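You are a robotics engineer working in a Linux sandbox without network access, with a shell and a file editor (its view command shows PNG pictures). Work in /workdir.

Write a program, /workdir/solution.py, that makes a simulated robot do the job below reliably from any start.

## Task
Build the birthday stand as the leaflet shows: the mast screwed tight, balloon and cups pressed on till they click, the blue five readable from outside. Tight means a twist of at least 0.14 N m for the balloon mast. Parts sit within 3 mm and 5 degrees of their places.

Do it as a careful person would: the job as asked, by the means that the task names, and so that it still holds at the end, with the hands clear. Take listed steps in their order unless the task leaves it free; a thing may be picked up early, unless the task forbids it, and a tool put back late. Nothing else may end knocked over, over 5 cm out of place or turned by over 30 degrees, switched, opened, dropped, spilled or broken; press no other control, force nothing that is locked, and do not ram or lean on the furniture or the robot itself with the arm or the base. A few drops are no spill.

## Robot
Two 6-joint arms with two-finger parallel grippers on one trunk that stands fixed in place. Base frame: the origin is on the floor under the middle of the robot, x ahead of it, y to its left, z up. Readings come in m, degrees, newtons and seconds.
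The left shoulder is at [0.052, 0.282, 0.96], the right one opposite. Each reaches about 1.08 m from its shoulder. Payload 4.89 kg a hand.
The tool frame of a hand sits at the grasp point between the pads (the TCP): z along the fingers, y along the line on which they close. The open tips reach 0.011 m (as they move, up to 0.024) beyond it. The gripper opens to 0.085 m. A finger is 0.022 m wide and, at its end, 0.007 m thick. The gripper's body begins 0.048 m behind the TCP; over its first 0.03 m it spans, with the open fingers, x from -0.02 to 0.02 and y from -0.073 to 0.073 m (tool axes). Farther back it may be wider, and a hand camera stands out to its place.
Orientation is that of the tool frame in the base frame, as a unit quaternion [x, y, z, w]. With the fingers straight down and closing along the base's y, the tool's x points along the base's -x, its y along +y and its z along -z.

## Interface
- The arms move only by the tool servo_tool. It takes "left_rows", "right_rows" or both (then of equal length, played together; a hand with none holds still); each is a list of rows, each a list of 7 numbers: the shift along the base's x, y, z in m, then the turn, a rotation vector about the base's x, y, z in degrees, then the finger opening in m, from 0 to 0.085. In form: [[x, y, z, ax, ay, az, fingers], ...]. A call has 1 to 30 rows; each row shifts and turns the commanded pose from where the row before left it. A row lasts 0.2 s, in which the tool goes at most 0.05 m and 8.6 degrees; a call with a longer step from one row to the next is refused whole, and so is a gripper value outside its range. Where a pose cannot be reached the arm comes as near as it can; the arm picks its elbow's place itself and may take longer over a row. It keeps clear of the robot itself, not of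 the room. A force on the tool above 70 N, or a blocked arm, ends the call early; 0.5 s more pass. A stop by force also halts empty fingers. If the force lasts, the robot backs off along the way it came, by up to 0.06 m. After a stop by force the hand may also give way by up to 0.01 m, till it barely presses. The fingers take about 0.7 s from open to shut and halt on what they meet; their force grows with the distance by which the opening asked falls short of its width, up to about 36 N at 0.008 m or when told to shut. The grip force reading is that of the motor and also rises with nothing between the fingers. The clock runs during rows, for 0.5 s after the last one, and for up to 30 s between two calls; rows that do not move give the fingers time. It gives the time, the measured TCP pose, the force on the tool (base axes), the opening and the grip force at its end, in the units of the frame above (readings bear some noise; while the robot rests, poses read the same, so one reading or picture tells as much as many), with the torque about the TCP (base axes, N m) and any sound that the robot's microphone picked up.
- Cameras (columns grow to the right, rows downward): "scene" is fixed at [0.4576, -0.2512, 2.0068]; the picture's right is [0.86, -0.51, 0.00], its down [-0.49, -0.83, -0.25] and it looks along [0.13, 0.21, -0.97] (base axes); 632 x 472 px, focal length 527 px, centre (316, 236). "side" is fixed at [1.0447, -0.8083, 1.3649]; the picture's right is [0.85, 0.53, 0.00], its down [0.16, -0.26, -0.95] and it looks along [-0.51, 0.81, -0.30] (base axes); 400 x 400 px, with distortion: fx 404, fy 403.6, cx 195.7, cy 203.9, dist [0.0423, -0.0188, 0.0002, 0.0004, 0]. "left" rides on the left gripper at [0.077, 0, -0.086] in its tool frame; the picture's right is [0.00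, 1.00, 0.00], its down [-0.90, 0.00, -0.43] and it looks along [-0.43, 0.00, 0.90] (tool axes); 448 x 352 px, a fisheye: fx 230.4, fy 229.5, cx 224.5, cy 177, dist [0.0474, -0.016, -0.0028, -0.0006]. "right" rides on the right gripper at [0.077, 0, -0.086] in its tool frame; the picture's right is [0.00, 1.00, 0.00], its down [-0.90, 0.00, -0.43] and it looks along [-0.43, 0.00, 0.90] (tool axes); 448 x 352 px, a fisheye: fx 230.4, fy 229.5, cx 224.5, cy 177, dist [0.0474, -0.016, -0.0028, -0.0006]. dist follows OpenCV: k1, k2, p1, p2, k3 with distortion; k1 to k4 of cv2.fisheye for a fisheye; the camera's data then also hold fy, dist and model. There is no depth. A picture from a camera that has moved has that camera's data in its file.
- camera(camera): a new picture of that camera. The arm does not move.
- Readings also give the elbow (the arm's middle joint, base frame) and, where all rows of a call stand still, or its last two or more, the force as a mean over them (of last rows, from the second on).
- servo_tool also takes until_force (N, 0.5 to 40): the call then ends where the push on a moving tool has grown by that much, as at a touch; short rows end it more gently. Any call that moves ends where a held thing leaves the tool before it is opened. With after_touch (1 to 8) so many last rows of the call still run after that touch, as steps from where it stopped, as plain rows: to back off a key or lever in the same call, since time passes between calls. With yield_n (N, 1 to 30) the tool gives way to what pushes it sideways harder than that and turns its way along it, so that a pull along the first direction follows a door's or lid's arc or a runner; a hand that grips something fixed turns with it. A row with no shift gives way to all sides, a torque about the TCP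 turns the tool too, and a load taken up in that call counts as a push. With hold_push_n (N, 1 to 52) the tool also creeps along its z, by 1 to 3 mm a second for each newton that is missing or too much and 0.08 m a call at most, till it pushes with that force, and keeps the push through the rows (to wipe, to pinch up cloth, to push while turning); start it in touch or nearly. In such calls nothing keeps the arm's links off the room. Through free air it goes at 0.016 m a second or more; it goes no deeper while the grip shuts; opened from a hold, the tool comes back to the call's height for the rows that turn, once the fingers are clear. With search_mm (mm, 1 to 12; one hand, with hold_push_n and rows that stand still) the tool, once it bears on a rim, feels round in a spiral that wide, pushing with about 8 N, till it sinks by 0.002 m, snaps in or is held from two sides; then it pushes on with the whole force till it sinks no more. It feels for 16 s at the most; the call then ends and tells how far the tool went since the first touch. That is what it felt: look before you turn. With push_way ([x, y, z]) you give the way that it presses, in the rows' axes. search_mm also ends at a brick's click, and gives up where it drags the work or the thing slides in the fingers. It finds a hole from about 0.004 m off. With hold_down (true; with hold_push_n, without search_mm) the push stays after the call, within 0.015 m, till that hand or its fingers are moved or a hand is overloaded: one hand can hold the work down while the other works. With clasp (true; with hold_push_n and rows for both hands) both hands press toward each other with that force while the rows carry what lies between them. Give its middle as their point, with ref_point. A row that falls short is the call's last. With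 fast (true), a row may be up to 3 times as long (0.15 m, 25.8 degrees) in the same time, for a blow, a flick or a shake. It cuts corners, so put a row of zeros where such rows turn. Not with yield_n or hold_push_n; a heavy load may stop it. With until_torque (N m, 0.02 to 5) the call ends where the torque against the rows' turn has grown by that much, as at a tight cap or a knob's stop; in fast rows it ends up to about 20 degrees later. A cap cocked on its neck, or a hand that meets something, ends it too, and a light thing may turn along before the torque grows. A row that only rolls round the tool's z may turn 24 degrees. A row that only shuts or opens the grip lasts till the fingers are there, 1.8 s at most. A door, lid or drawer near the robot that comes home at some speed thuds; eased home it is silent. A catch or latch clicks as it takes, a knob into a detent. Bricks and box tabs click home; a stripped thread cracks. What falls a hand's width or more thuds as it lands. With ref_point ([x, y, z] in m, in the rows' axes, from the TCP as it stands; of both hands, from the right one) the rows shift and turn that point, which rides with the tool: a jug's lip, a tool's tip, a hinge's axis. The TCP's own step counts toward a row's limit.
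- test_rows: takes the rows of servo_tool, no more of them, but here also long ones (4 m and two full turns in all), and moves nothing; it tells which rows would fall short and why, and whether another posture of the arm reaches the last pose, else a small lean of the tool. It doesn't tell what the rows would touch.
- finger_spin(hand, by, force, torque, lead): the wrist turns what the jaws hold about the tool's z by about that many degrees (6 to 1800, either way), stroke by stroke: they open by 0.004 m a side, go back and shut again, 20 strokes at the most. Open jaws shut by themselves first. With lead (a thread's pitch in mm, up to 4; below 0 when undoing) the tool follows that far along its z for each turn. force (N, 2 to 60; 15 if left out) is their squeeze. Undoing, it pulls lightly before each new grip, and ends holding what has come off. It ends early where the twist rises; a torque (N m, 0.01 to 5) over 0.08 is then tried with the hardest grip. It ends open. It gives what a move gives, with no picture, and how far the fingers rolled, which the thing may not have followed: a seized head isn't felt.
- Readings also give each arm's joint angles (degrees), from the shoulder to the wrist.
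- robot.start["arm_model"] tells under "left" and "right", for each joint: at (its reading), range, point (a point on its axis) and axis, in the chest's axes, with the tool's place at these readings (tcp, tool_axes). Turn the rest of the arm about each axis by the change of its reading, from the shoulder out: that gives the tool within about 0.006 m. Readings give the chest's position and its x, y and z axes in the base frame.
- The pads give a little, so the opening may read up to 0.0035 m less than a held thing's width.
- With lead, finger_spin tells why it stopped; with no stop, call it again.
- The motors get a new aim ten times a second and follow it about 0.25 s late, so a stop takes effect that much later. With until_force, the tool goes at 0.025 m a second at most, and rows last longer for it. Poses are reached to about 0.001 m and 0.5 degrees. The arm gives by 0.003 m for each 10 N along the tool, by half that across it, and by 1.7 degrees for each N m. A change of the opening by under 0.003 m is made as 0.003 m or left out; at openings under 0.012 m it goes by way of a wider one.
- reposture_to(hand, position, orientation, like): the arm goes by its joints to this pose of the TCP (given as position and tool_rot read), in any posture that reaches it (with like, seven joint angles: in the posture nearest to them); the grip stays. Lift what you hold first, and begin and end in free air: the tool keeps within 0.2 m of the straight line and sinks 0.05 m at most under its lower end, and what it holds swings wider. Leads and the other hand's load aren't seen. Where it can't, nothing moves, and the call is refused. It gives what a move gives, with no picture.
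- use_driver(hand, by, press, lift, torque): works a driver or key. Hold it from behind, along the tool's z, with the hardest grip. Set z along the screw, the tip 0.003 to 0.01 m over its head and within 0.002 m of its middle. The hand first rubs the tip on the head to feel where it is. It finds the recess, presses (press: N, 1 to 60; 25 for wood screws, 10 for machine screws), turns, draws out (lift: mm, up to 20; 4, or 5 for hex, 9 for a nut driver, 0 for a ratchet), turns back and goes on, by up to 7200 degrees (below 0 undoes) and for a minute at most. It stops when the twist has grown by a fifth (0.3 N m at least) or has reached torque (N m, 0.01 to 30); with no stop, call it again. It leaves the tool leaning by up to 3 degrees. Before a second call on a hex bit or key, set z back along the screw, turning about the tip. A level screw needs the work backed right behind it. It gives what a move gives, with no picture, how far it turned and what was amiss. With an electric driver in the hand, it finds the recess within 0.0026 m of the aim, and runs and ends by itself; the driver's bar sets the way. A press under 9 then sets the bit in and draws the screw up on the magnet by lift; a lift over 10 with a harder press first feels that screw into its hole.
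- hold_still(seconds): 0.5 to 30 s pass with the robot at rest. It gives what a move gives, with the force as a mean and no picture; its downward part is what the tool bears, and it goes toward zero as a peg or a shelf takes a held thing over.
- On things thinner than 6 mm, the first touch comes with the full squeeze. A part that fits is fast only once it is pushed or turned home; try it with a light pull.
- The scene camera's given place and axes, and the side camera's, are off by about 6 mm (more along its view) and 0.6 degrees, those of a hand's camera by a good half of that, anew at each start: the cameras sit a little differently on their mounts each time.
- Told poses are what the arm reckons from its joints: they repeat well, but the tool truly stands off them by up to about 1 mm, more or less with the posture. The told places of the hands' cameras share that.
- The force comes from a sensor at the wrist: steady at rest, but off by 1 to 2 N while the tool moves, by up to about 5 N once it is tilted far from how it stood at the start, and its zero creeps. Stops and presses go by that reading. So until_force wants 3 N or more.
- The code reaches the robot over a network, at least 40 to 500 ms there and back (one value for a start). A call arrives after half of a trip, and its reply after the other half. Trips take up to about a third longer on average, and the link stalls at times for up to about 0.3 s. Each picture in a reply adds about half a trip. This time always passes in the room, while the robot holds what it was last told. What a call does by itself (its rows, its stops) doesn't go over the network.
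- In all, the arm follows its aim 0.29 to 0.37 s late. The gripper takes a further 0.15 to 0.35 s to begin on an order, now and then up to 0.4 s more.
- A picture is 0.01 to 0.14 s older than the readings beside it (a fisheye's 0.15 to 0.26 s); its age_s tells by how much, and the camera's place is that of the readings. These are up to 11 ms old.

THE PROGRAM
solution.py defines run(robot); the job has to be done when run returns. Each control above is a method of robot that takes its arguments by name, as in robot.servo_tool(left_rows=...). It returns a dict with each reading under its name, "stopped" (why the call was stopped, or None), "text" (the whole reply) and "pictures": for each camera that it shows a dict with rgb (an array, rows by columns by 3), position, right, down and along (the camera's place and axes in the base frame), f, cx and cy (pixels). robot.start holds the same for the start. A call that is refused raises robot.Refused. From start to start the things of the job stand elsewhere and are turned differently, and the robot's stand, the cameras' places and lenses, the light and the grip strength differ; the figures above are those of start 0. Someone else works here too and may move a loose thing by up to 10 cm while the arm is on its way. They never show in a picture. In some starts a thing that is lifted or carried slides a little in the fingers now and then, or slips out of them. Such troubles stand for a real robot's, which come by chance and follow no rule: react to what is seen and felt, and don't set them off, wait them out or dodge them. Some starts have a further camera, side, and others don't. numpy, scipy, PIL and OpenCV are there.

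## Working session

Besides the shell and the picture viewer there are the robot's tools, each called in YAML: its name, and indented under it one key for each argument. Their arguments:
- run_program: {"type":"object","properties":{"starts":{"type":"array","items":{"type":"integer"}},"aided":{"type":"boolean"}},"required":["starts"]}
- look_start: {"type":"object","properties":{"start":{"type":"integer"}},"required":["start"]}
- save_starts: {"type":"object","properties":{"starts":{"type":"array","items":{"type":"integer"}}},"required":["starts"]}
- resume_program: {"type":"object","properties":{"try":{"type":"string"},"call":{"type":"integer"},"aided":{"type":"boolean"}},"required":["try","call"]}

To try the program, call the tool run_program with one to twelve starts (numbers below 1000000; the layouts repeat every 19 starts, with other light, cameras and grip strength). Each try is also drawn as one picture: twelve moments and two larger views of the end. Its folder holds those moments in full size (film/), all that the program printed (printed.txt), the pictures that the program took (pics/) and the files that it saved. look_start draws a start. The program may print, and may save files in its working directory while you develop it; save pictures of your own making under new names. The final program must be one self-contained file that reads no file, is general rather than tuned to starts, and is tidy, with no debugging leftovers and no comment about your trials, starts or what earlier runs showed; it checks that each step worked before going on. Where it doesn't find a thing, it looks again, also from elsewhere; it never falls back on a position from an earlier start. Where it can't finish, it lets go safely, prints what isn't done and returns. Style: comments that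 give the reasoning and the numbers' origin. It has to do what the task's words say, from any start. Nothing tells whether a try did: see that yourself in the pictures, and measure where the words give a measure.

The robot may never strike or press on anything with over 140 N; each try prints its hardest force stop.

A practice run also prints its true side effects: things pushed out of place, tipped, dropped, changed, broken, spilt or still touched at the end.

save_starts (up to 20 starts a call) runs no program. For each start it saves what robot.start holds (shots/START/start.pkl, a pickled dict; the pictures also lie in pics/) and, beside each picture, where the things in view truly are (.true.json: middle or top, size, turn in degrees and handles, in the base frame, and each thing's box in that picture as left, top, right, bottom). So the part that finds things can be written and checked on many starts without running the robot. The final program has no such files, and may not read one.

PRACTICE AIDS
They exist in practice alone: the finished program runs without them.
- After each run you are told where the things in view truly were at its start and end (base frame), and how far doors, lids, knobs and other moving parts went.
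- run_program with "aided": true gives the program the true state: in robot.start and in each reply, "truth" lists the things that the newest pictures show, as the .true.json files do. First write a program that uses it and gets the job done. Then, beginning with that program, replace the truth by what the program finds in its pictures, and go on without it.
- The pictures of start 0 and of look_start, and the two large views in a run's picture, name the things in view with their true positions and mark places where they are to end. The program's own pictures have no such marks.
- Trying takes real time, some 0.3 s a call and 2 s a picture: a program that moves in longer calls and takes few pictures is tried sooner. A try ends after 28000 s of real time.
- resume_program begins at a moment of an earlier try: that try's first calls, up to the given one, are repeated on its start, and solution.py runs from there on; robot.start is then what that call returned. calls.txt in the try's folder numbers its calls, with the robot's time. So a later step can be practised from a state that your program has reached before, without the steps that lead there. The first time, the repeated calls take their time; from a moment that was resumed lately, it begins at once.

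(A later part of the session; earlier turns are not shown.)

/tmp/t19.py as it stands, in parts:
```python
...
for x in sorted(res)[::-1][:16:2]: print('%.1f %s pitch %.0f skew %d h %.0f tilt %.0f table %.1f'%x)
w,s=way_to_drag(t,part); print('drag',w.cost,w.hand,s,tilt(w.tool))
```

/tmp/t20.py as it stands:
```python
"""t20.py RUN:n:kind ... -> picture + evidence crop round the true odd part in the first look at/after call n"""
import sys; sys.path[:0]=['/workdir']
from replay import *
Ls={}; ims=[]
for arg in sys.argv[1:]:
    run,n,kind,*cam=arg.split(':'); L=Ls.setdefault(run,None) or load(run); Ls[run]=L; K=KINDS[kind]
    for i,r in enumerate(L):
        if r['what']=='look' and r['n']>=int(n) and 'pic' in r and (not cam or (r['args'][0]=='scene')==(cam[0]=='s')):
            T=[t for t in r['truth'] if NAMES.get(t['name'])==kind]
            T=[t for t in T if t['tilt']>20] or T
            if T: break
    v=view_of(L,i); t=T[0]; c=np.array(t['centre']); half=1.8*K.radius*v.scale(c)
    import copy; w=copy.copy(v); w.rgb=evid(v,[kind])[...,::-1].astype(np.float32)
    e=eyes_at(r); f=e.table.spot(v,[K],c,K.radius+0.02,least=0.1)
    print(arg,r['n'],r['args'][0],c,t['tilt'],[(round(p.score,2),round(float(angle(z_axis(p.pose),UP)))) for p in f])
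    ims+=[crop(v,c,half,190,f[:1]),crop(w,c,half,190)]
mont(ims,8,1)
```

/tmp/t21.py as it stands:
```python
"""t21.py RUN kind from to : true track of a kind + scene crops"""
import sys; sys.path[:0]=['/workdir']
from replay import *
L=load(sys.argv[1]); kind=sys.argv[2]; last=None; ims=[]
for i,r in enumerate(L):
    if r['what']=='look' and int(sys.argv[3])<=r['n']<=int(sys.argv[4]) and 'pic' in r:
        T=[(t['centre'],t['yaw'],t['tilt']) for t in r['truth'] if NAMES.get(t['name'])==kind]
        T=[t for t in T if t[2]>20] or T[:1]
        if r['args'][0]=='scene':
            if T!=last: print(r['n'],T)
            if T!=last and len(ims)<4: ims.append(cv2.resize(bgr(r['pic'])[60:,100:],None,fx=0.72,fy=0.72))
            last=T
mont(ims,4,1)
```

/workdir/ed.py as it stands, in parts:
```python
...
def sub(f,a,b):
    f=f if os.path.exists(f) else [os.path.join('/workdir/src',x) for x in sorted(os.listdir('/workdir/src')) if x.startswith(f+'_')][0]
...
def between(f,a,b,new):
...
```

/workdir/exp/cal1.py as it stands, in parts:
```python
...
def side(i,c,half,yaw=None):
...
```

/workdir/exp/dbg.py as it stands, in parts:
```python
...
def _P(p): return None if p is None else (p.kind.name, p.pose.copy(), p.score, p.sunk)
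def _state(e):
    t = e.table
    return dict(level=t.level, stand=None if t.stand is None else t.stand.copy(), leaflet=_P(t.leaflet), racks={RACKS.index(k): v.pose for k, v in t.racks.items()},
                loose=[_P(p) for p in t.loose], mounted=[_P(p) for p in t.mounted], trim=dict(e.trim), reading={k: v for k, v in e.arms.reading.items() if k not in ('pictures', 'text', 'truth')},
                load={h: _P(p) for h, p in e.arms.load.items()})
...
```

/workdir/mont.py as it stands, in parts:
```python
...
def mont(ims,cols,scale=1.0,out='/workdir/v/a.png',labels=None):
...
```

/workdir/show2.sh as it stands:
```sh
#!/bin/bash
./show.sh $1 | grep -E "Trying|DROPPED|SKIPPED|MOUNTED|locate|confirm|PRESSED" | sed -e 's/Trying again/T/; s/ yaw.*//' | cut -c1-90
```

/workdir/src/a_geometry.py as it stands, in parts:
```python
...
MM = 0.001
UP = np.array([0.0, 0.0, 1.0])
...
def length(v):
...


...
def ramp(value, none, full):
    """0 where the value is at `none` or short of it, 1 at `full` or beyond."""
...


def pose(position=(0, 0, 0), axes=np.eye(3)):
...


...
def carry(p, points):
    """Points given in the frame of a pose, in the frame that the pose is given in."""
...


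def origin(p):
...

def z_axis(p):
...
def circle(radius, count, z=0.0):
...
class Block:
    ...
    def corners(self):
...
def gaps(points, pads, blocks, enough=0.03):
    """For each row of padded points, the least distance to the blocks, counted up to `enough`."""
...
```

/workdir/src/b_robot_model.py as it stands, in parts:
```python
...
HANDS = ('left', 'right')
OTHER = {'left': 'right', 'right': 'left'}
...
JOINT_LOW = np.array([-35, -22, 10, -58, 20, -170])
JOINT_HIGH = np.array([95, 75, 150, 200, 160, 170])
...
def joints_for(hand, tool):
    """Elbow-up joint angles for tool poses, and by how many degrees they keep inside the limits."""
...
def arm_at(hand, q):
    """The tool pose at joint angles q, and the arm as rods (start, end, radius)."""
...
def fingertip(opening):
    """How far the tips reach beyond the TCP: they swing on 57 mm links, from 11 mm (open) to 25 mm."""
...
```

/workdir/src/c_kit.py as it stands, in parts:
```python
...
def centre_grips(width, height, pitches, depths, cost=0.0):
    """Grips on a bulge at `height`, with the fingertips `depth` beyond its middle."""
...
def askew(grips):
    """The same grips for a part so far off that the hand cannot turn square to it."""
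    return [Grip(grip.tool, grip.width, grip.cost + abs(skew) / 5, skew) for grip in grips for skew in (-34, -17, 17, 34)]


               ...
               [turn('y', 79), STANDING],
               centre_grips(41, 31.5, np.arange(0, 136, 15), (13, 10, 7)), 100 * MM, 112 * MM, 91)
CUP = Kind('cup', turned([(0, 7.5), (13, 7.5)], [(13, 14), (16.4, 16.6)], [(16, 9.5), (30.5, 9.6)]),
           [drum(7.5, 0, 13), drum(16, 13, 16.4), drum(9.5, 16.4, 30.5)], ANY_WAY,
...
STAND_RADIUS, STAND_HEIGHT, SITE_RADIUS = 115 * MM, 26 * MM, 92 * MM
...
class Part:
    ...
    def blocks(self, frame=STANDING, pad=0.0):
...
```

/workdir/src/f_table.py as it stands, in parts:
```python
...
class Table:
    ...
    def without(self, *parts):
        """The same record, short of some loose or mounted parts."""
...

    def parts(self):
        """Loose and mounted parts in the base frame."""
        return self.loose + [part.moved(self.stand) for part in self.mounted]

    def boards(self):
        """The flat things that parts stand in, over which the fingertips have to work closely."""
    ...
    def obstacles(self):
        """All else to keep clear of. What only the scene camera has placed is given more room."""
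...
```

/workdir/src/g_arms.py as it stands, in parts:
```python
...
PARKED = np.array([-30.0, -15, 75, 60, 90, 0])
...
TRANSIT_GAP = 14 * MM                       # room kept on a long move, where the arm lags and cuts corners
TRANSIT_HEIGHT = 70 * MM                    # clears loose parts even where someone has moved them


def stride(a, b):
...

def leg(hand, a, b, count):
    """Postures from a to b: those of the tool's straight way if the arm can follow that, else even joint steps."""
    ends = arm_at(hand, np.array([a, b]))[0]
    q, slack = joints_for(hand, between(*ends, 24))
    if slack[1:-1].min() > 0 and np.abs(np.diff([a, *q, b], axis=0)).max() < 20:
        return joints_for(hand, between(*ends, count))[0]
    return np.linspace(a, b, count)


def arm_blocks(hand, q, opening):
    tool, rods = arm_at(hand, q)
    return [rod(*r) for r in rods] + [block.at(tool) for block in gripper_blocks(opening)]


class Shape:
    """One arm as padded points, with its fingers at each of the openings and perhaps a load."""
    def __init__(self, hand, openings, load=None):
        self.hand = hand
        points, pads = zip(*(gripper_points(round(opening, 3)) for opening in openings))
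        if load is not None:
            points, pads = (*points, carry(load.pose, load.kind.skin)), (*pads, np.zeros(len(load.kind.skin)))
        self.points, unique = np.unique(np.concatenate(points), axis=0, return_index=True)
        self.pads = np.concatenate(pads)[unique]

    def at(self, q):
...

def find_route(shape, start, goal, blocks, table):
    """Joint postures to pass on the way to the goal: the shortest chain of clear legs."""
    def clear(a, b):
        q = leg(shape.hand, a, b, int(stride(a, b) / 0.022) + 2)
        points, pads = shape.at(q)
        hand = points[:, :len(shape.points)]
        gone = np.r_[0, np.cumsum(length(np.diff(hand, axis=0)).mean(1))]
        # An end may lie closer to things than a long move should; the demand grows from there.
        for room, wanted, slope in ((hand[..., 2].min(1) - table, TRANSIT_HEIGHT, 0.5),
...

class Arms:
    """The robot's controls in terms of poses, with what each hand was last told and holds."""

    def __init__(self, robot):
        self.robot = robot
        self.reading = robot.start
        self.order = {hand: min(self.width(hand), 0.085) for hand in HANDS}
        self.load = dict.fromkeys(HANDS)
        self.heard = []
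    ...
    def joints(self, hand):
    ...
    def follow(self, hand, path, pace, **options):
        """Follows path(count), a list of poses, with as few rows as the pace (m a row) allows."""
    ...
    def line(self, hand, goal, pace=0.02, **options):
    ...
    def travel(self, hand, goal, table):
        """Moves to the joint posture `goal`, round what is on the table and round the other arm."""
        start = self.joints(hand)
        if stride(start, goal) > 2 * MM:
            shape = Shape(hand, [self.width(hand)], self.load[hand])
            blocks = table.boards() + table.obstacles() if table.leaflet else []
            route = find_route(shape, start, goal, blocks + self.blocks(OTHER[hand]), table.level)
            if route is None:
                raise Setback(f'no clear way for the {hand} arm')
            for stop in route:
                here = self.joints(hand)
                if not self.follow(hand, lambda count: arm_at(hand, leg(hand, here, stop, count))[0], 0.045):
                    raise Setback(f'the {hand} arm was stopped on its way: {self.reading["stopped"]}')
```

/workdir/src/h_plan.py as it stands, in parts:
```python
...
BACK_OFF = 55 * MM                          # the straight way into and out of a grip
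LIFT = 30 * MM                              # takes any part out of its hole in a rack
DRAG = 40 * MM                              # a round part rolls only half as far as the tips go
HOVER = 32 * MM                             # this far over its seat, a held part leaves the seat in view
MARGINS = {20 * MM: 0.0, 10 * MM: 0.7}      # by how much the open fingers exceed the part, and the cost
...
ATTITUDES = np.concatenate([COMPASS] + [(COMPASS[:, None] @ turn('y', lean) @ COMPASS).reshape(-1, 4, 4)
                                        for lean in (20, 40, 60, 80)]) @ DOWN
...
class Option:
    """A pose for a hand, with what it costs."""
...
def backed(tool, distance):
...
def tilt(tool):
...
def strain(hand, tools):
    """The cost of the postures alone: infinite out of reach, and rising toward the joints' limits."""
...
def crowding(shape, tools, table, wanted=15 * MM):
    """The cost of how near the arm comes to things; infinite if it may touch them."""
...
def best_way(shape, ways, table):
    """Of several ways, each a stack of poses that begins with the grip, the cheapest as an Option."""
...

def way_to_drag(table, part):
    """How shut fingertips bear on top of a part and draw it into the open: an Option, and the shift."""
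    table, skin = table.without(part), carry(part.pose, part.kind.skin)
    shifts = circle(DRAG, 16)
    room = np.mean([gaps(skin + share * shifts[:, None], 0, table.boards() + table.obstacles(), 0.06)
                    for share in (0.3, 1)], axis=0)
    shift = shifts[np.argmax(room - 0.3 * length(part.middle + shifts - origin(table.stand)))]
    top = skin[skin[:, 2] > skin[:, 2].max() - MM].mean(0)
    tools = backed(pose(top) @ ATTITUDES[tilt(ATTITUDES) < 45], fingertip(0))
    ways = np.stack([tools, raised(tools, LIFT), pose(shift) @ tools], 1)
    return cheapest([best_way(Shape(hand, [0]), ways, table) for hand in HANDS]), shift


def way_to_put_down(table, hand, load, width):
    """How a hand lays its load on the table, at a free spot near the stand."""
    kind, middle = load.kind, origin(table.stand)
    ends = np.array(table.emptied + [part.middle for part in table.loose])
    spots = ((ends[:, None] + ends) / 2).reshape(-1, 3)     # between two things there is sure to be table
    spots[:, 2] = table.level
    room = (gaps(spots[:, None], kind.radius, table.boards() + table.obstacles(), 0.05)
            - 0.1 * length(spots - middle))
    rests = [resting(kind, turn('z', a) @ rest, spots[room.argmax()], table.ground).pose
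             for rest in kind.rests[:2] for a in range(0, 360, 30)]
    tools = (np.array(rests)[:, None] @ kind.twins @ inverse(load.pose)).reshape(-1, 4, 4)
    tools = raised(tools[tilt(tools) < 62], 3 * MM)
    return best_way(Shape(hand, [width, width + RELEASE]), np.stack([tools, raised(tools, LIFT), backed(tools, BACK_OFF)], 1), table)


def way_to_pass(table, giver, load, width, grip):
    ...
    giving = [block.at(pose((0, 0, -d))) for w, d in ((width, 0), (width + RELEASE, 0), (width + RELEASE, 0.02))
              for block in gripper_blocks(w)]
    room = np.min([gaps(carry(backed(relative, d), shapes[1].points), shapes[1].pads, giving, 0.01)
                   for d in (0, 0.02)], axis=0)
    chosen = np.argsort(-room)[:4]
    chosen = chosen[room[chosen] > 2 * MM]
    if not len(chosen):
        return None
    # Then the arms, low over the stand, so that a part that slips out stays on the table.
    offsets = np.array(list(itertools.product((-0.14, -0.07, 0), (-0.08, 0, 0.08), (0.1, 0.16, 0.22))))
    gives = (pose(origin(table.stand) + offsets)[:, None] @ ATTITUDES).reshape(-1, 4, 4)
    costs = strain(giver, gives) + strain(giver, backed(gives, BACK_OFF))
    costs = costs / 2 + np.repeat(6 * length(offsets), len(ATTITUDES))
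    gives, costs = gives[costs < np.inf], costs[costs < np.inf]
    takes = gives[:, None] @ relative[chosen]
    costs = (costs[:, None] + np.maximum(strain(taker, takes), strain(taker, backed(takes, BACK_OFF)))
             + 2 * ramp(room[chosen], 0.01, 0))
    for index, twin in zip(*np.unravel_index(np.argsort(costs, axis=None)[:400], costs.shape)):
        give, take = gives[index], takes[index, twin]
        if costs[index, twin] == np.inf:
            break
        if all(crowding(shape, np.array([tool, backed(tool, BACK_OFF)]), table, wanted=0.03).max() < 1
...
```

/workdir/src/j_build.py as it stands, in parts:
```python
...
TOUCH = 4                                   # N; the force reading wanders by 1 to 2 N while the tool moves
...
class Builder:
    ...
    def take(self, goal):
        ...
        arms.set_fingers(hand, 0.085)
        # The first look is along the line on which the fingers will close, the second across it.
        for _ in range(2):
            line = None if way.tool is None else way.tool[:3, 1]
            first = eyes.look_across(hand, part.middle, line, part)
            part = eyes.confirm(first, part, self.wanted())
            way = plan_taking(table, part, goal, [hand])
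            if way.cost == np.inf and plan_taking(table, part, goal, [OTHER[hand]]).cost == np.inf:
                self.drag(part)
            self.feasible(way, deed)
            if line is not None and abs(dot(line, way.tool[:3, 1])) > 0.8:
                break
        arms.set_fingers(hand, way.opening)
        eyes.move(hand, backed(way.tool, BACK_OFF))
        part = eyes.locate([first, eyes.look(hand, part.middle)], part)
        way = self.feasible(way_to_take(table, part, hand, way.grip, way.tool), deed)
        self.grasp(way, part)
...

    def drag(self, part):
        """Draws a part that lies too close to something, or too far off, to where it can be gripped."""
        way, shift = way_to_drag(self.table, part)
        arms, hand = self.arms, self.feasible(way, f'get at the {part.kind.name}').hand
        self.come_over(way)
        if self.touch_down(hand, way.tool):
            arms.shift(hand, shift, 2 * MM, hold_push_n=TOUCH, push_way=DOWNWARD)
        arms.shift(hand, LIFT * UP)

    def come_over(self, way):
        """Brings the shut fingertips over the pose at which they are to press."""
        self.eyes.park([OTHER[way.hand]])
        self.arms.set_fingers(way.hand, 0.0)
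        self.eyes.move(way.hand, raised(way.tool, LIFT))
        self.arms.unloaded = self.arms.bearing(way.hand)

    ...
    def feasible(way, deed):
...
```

View /workdir/v/a.png

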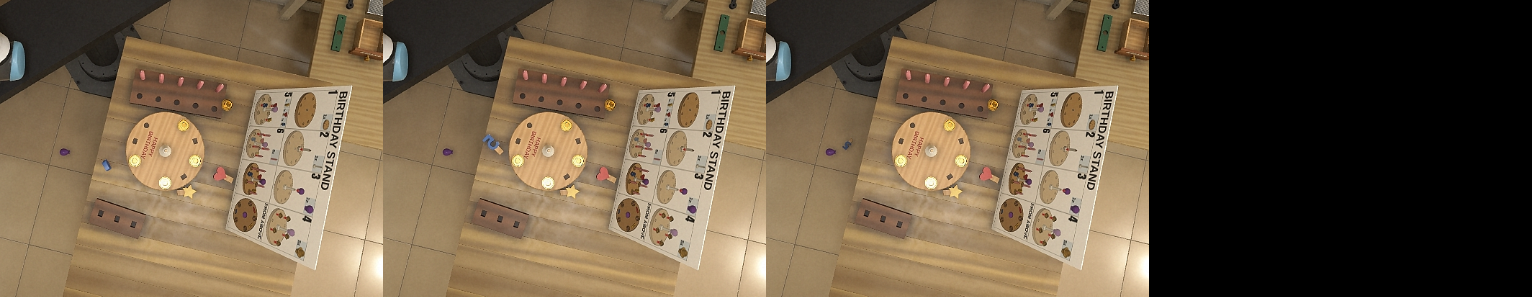

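```bash
cd /workdir
cat > /tmp/e8.py <<'E'
from ed import *
sub('f','''    def parts(self):''','''    def inland(self, points):
        """How far points lie inside the area that is sure to be table, because things stood all round it."""
        marks = ([block.corners() for block in self.boards()] + [carry(self.leaflet.pose, [[-0.2, 0, 0], [0.2, 0, 0]])]
                 + [point[None] for point in self.emptied])
        edges = ConvexHull(np.concatenate(marks)[:, :2]).equations
        return -(points[..., :2] @ edges[:, :2].T + edges[:, 2]).max(-1)

    def parts(self):''')
between('g','def leg(hand','def arm_blocks','''def leg(hand, a, b, count):
    """Postures from a to b in even joint steps, bent so that the TCP goes straight if the arm can follow that."""
    def straightened(count):
        tools = arm_at(hand, np.linspace(a, b, count))[0]
        return joints_for(hand, pose(np.linspace(*origin(tools[[0, -1]]), count), tools[:, :3, :3]))

    q, slack = straightened(24)
    if slack[1:-1].min() > 0 and np.abs(np.diff([a, *q, b], axis=0)).max() < 20:
        return straightened(count)[0]
    return np.linspace(a, b, count)


''')
sub('g','''TRANSIT_HEIGHT = 70 * MM                    # clears loose parts even where someone has moved them
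''','''TRANSIT_HEIGHT = 70 * MM                    # clears loose parts even where someone has moved them
CARRYING_HEIGHT = 42 * MM                   # a load only clears the cups, so that it has not far to fall
''')
sub('g','''        self.hand = hand
        points, pads = zip''','''        self.hand, self.loaded = hand, load is not None
        points, pads = zip''')
between('g','def find_route','class Arms','''def leg_is_clear(shape, a, b, blocks, table, first, last):
    """Whether a leg keeps its distance from things and, with a load, stays over the table."""
    q = leg(shape.hand, a, b, int(stride(a, b) / 0.022) + 2)
    points, pads = shape.at(q)
    hand = points[:, :len(shape.points)]
    gone = np.r_[0, np.cumsum(length(np.diff(hand, axis=0)).mean(1))]
    demands = [(hand[..., 2].min(1) - table.level, CARRYING_HEIGHT if shape.loaded else TRANSIT_HEIGHT, 0.5),
               ((points[..., 2] - pads).min(1) - table.level, TRANSIT_GAP, 0.1),
               (gaps(points, pads, blocks), TRANSIT_GAP, 0.1)]
    if shape.loaded:
        demands.append((table.inland(origin(arm_at(shape.hand, q)[0])), -0.03, 0.0))
    for room, wanted, slope in demands:
        # An end of the route may lie closer to things than a long move should; the demand grows from there.
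        need = np.full(len(q), wanted)
        if first:
            need = np.minimum(need, room[0] - 1.5 * MM + slope * np.maximum(gone - 0.02, 0))
        if last:
            need = np.minimum(need, room[-1] - 1.5 * MM + slope * np.maximum(gone[-1] - gone - 0.02, 0))
        if (room < need).any():
            return False
    return True


def waypoints(hand, start, goal):
    """Postures that a route may pass: over and behind its ends, and scattered about the direct way."""
    random, stops, tools = np.random.default_rng(0), [PARKED], []
    for end, other in ((start, goal), (goal, start)):
        tool = arm_at(hand, end)[0]
        ways = [UP * h for h in (0.015, 0.03, 0.06, 0.1, 0.15, 0.22)] + [-z_axis(tool) * h for h in (0.04, 0.09)]
        tools += list(pose(ways) @ tool)
        raised = [end - lift * np.array([0, 1, 0, 1, 0, 0]) for lift in (10, 20, 30)]
        stops += raised + [np.r_[r[:3], other[3:]] for r in raised]
    direct = leg(hand, start, goal, 60)
    tools += list(pose(random.uniform([-0.1, -0.1, 0], [0.1, 0.1, 0.08], (60, 3))) @ arm_at(hand, direct)[0])
    q, slack = joints_for(hand, np.array(tools))
    scatter = random.normal(size=(60, 6)) * [20, 10, 15, 20, 20, 40] - [0, 15, 0, 15, 0, 0]
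    return list(np.clip([*stops, *q[slack > 0], *(direct + scatter)], JOINT_LOW, JOINT_HIGH))


def find_route(shape, start, goal, blocks, table):
    """Joint postures to pass on the way to the goal: the shortest chain of clear legs, and with a load a low one."""
    nodes = [start, goal] + waypoints(shape.hand, start, goal)
    heights = origin(arm_at(shape.hand, np.array(nodes))[0])[:, 2]
    tolls = 0.1 + 6 * shape.loaded * np.maximum(heights - heights[:2].max(), 0)    # a stop costs as long as 0.1 m
    queue, reached = [(0.0, 0.0, [0])], set()
    while queue:
        _, cost, path = heapq.heappop(queue)
        here = nodes[path[-1]]
        if path[-1] in reached or (len(path) > 1 and not leg_is_clear(shape, nodes[path[-2]], here, blocks, table,
                                                                      len(path) == 2, here is goal)):
            continue
        if here is goal:
            return [nodes[i] for i in path[1:]]
        reached.add(path[-1])
        for i in set(range(len(nodes))) - reached:
            further = cost + stride(here, nodes[i]) + tolls[i]
            heapq.heappush(queue, (further + stride(nodes[i], goal), further, path + [i]))
    return None


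''')
sub('g','blocks + self.blocks(OTHER[hand]), table.level)','blocks + self.blocks(OTHER[hand]), table)')
sub('g','''            for stop in route:
                here = self.joints(hand)
                if not self.follow(hand, lambda count: arm_at(hand, leg(hand, here, stop, count))[0], 0.045):''','''            pace = 0.025 if shape.loaded else 0.045         # a part that slips out at speed skids a long way
            for stop in route:
                here = self.joints(hand)
                if not self.follow(hand, lambda count: arm_at(hand, leg(hand, here, stop, count))[0], pace):''')
between('h','    # Then the arms, low over the stand','    gives, costs = gives[costs','''    # Then the arms, low and well inland, so that a part that slips out stays on the table.
    spots = origin(table.stand) + np.concatenate([np.r_[[h * UP], circle(0.08, 6, h), circle(0.16, 10, h)]
                                                  for h in (0.05, 0.1, 0.16, 0.22)])
    risks = 10 * (spots[:, 2] - table.level) + 3 * ramp(table.inland(spots), 0.1, 0)
    risks[gaps(spots[:, None], 0, table.obstacles(), 0.1) < 0.08] = np.inf
    gives = (pose(spots)[:, None] @ ATTITUDES).reshape(-1, 4, 4)
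    costs = (strain(giver, gives) + strain(giver, backed(gives, BACK_OFF))) / 2 + np.repeat(risks, len(ATTITUDES))
''')
between('h','def way_to_drag','def way_to_put_down','''def way_to_shove(table, part):
    """How shut fingertips push a part into the open: an Option for where they come down, and their shift."""
    rest, skin = table.without(part), carry(part.pose, part.kind.skin)
    best, best_shift = Option(np.inf, HANDS[0]), None
    for ahead in circle(1, 16):
        room = gaps(skin + np.linspace(0, SHOVE, 4)[:, None, None] * ahead + 3 * MM * UP, 0,
                    rest.boards() + rest.obstacles(), 0.06)
        if room.min() < min(room[0], 0) - MM:
            continue
        gain = 100 * room[-1] + 100 * min(table.inland(part.middle + SHOVE * ahead), 0.04)
        offsets = (skin - part.middle) * [1, 1, 0]
        behind = -(offsets @ ahead)[length(np.cross(offsets, ahead)) < 12 * MM].min()
        tips = np.r_[(part.middle - (behind + 18 * MM) * ahead)[:2], skin[:, 2].min() + 8 * MM]
        tools = backed(pose(tips) @ ATTITUDES[tilt(ATTITUDES) < 45], fingertip(0))
        shift = (SHOVE + 10 * MM) * ahead
        for shape in (Shape(hand, [0]) for hand in HANDS):
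            way = best_way(shape, np.stack([tools, raised(tools, LIFT)], 1), table)
            if way.cost - gain < best.cost and crowding(shape, pose(shift) @ way.tool, rest) < np.inf:
                best, best_shift = Option(way.cost - gain, way.hand, way.tool), shift
    return best, best_shift


''')
sub('h','DRAG = 40 * MM                              # a round part rolls only half as far as the tips go\n','SHOVE = 35 * MM                             # makes room beside a part for an open finger and its links\n')
between('j','    def drag(self','    def come_over','''    def shove(self, part):
        """Pushes a part that lies too close to something to where it can be gripped."""
        way, shift = way_to_shove(self.table, part)
        arms, hand = self.arms, self.feasible(way, f'get at the {part.kind.name}').hand
        self.come_over(way)
        if arms.line(hand, way.tool, 4 * MM, until_force=TOUCH):
            arms.shift(hand, shift, 3 * MM, until_force=TOUCH)
        arms.shift(hand, LIFT * UP)

''')
sub('j','self.drag(part)','self.shove(part)')
sub('h','''    room = (gaps(spots[:, None], kind.radius, table.boards() + table.obstacles(), 0.05)
            - 0.1 * length(spots - middle))
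''','''    room = (gaps(spots[:, None], kind.radius, table.boards() + table.obstacles(), 0.05)
            + np.minimum(table.inland(spots), 0.04) - 0.1 * length(spots - middle))
''')
between('h','    ends = np.array(table.emptied','    room = (gaps','''    spots = np.concatenate([circle(radius, 24) for radius in (0.16, 0.2, 0.25)]) + middle - STAND_HEIGHT * UP
''')
sub('c','''centre_grips(41, 31.5, np.arange(0, 136, 15), (13, 10, 7)), 100''','''centre_grips(41, 31.5, np.arange(0, 136, 15), (13, 10, 7))
               + askew(centre_grips(41, 31.5, (45, 75, 105), (11,))), 100''')
sub('c','for a part so far off that the hand cannot turn square to it.','for a part that lies so that the hand cannot turn square to it.')
sub('exp/dbg.py',"loose=[_P(p) for p in t.loose]","emptied=list(t.emptied), loose=[_P(p) for p in t.loose]")
sub('replay.py',"    a.load=","    t.emptied=st.get('emptied',[]); a.load=")
E
python3 /tmp/e8.py; cat /tmp/t10.py; sed -i 's/way_to_drag/way_to_shove/' /tmp/t19.py; for x in "021_start25 75" "025_start27 154" "025_start27 228" "025_start25 1743"; do ( time python3 /tmp/t19.py $x ) 2>&1 | grep -E "^drag|^inf|^[0-9.]+$|real|Error"|paste -s; done
```

```text
import sys,time; sys.path[:0]=['/workdir']
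from data import *
K={k.name:k for k in (MAST,BALLOON,CUP,CANDLE,STAR,HEART,FIVE)}
def table_of(n):
    tb=Table(0.97); tb.stand=standof(n); tb.leaflet=Part(LEAFLET,pickle.load(open(f'/tmp/leaf{n}.pkl','rb')))
    tb.racks={RACKS[i]:Part(RACKS[i],p) for i,p in pickle.load(open(f'/tmp/racks{n}.pkl','rb')).items()}
    tb.loose=[Part(K[k],p) for k,p in pickle.load(open(f'/tmp/loose{n}.pkl','rb'))]
    return tb
def pitch(g): return round(float(angle(z_axis(g.tool),-UP)))
if __name__=='__main__':
  for n in map(int,sys.argv[1:]):
    tb=table_of(n); out=[]
    for goal in leaflet_steps():
        t=time.time(); c=[(plan_taking(tb,p,goal),p) for p in tb.loose if p.kind is goal.kind]
        if c:
            w,p=min(c,key=lambda x:x[0].cost)
            out.append('%s %s%.1f p%s t%s %.0fs'%(goal.kind.name[:3],w.hand[0],w.cost,w.grip and pitch(w.grip),w.tool is not None and round(float(tilt(w.tool))),time.time()-t)); tb.loose.remove(p)
        tb.mounted.append(goal)
    print(n,' | '.join(out),flush=True)
inf	TypeError: 'NoneType' object is not subscriptable	real	0m6.725s
inf	TypeError: 'NoneType' object is not subscriptable	real	0m8.137s
inf	drag -3.689309754191883 left [ 0.032 -0.032  0.   ] 19.999999999999993	real	0m7.744s
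inf	drag -1.3903686525983852 left [ 0.032 -0.032  0.   ] 0.0	real	0m7.150s
```

```bash
cd /workdir && python3 - <<'E'
from replay import *
ims=[]
for f in sorted(glob.glob('shots/*/pics/*side.png'))[:40:5]:
    ims.append(cv2.imread(f)[40:340,30:400])
mont(ims[:8],4,1)
E
```

```text
(no output)
```

View /workdir/v/a.png

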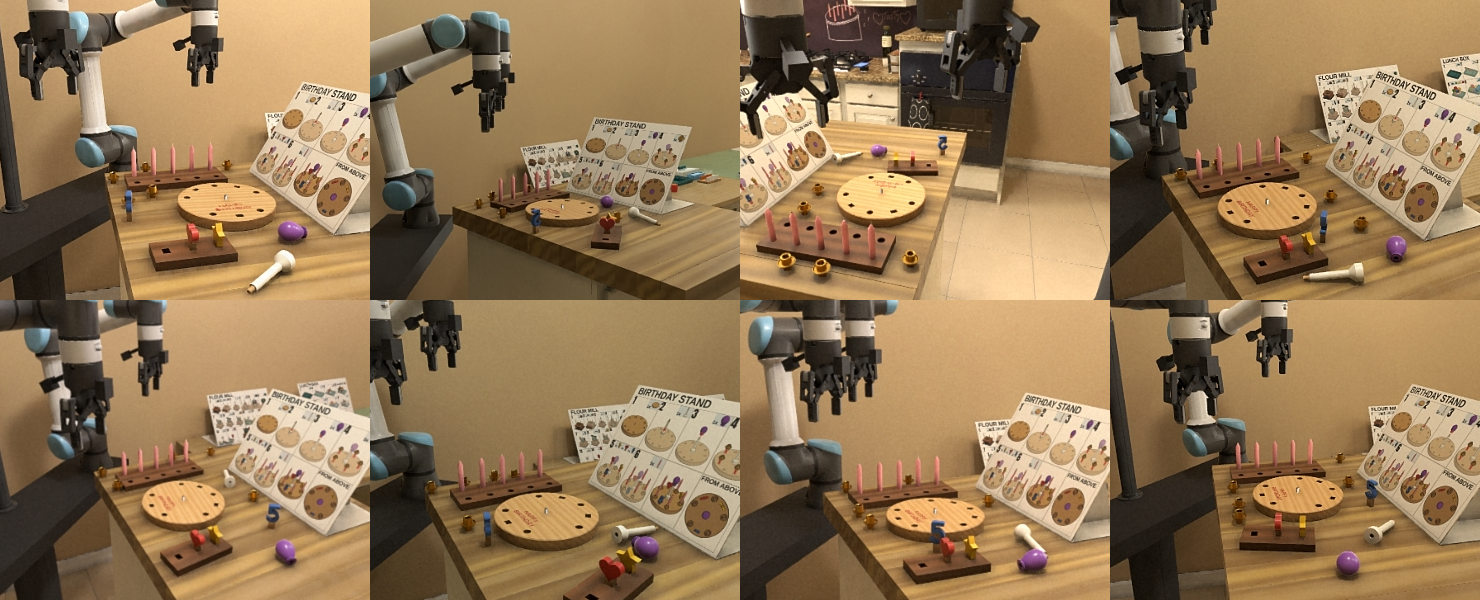

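```bash
cd /workdir; wc -l src/*.py; cat build.sh; ls runs | tail -20; ls /workdir
```

```text
   178 src/a_geometry.py
    90 src/b_robot_model.py
   214 src/c_kit.py
   131 src/d_view.py
   258 src/e_find.py
   183 src/f_table.py
   217 src/g_arms.py
   278 src/h_plan.py
   242 src/i_eyes.py
   362 src/j_build.py
  2153 total
#!/bin/bash
# usage: build.sh [extra files...]  -> solution.py
cd /workdir && cat src/[a-z]_*.py "$@" > solution.py
019_start20
019_start21
019_start22
019_start23
019_start24
019_start25
020_start21
021_start20
021_start22
021_start23
021_start24
021_start25
021_start26
022_start23
023_start23
024_start23
025_start25
025_start27
025_start28
025_start29
build.sh
data.py
dv.py
ed.py
exp
fake.py
last.sh
lib.py
mont.py
pics
replay.py
runs
shots
show.sh
show2.sh
solution.py
src
start0
v
```

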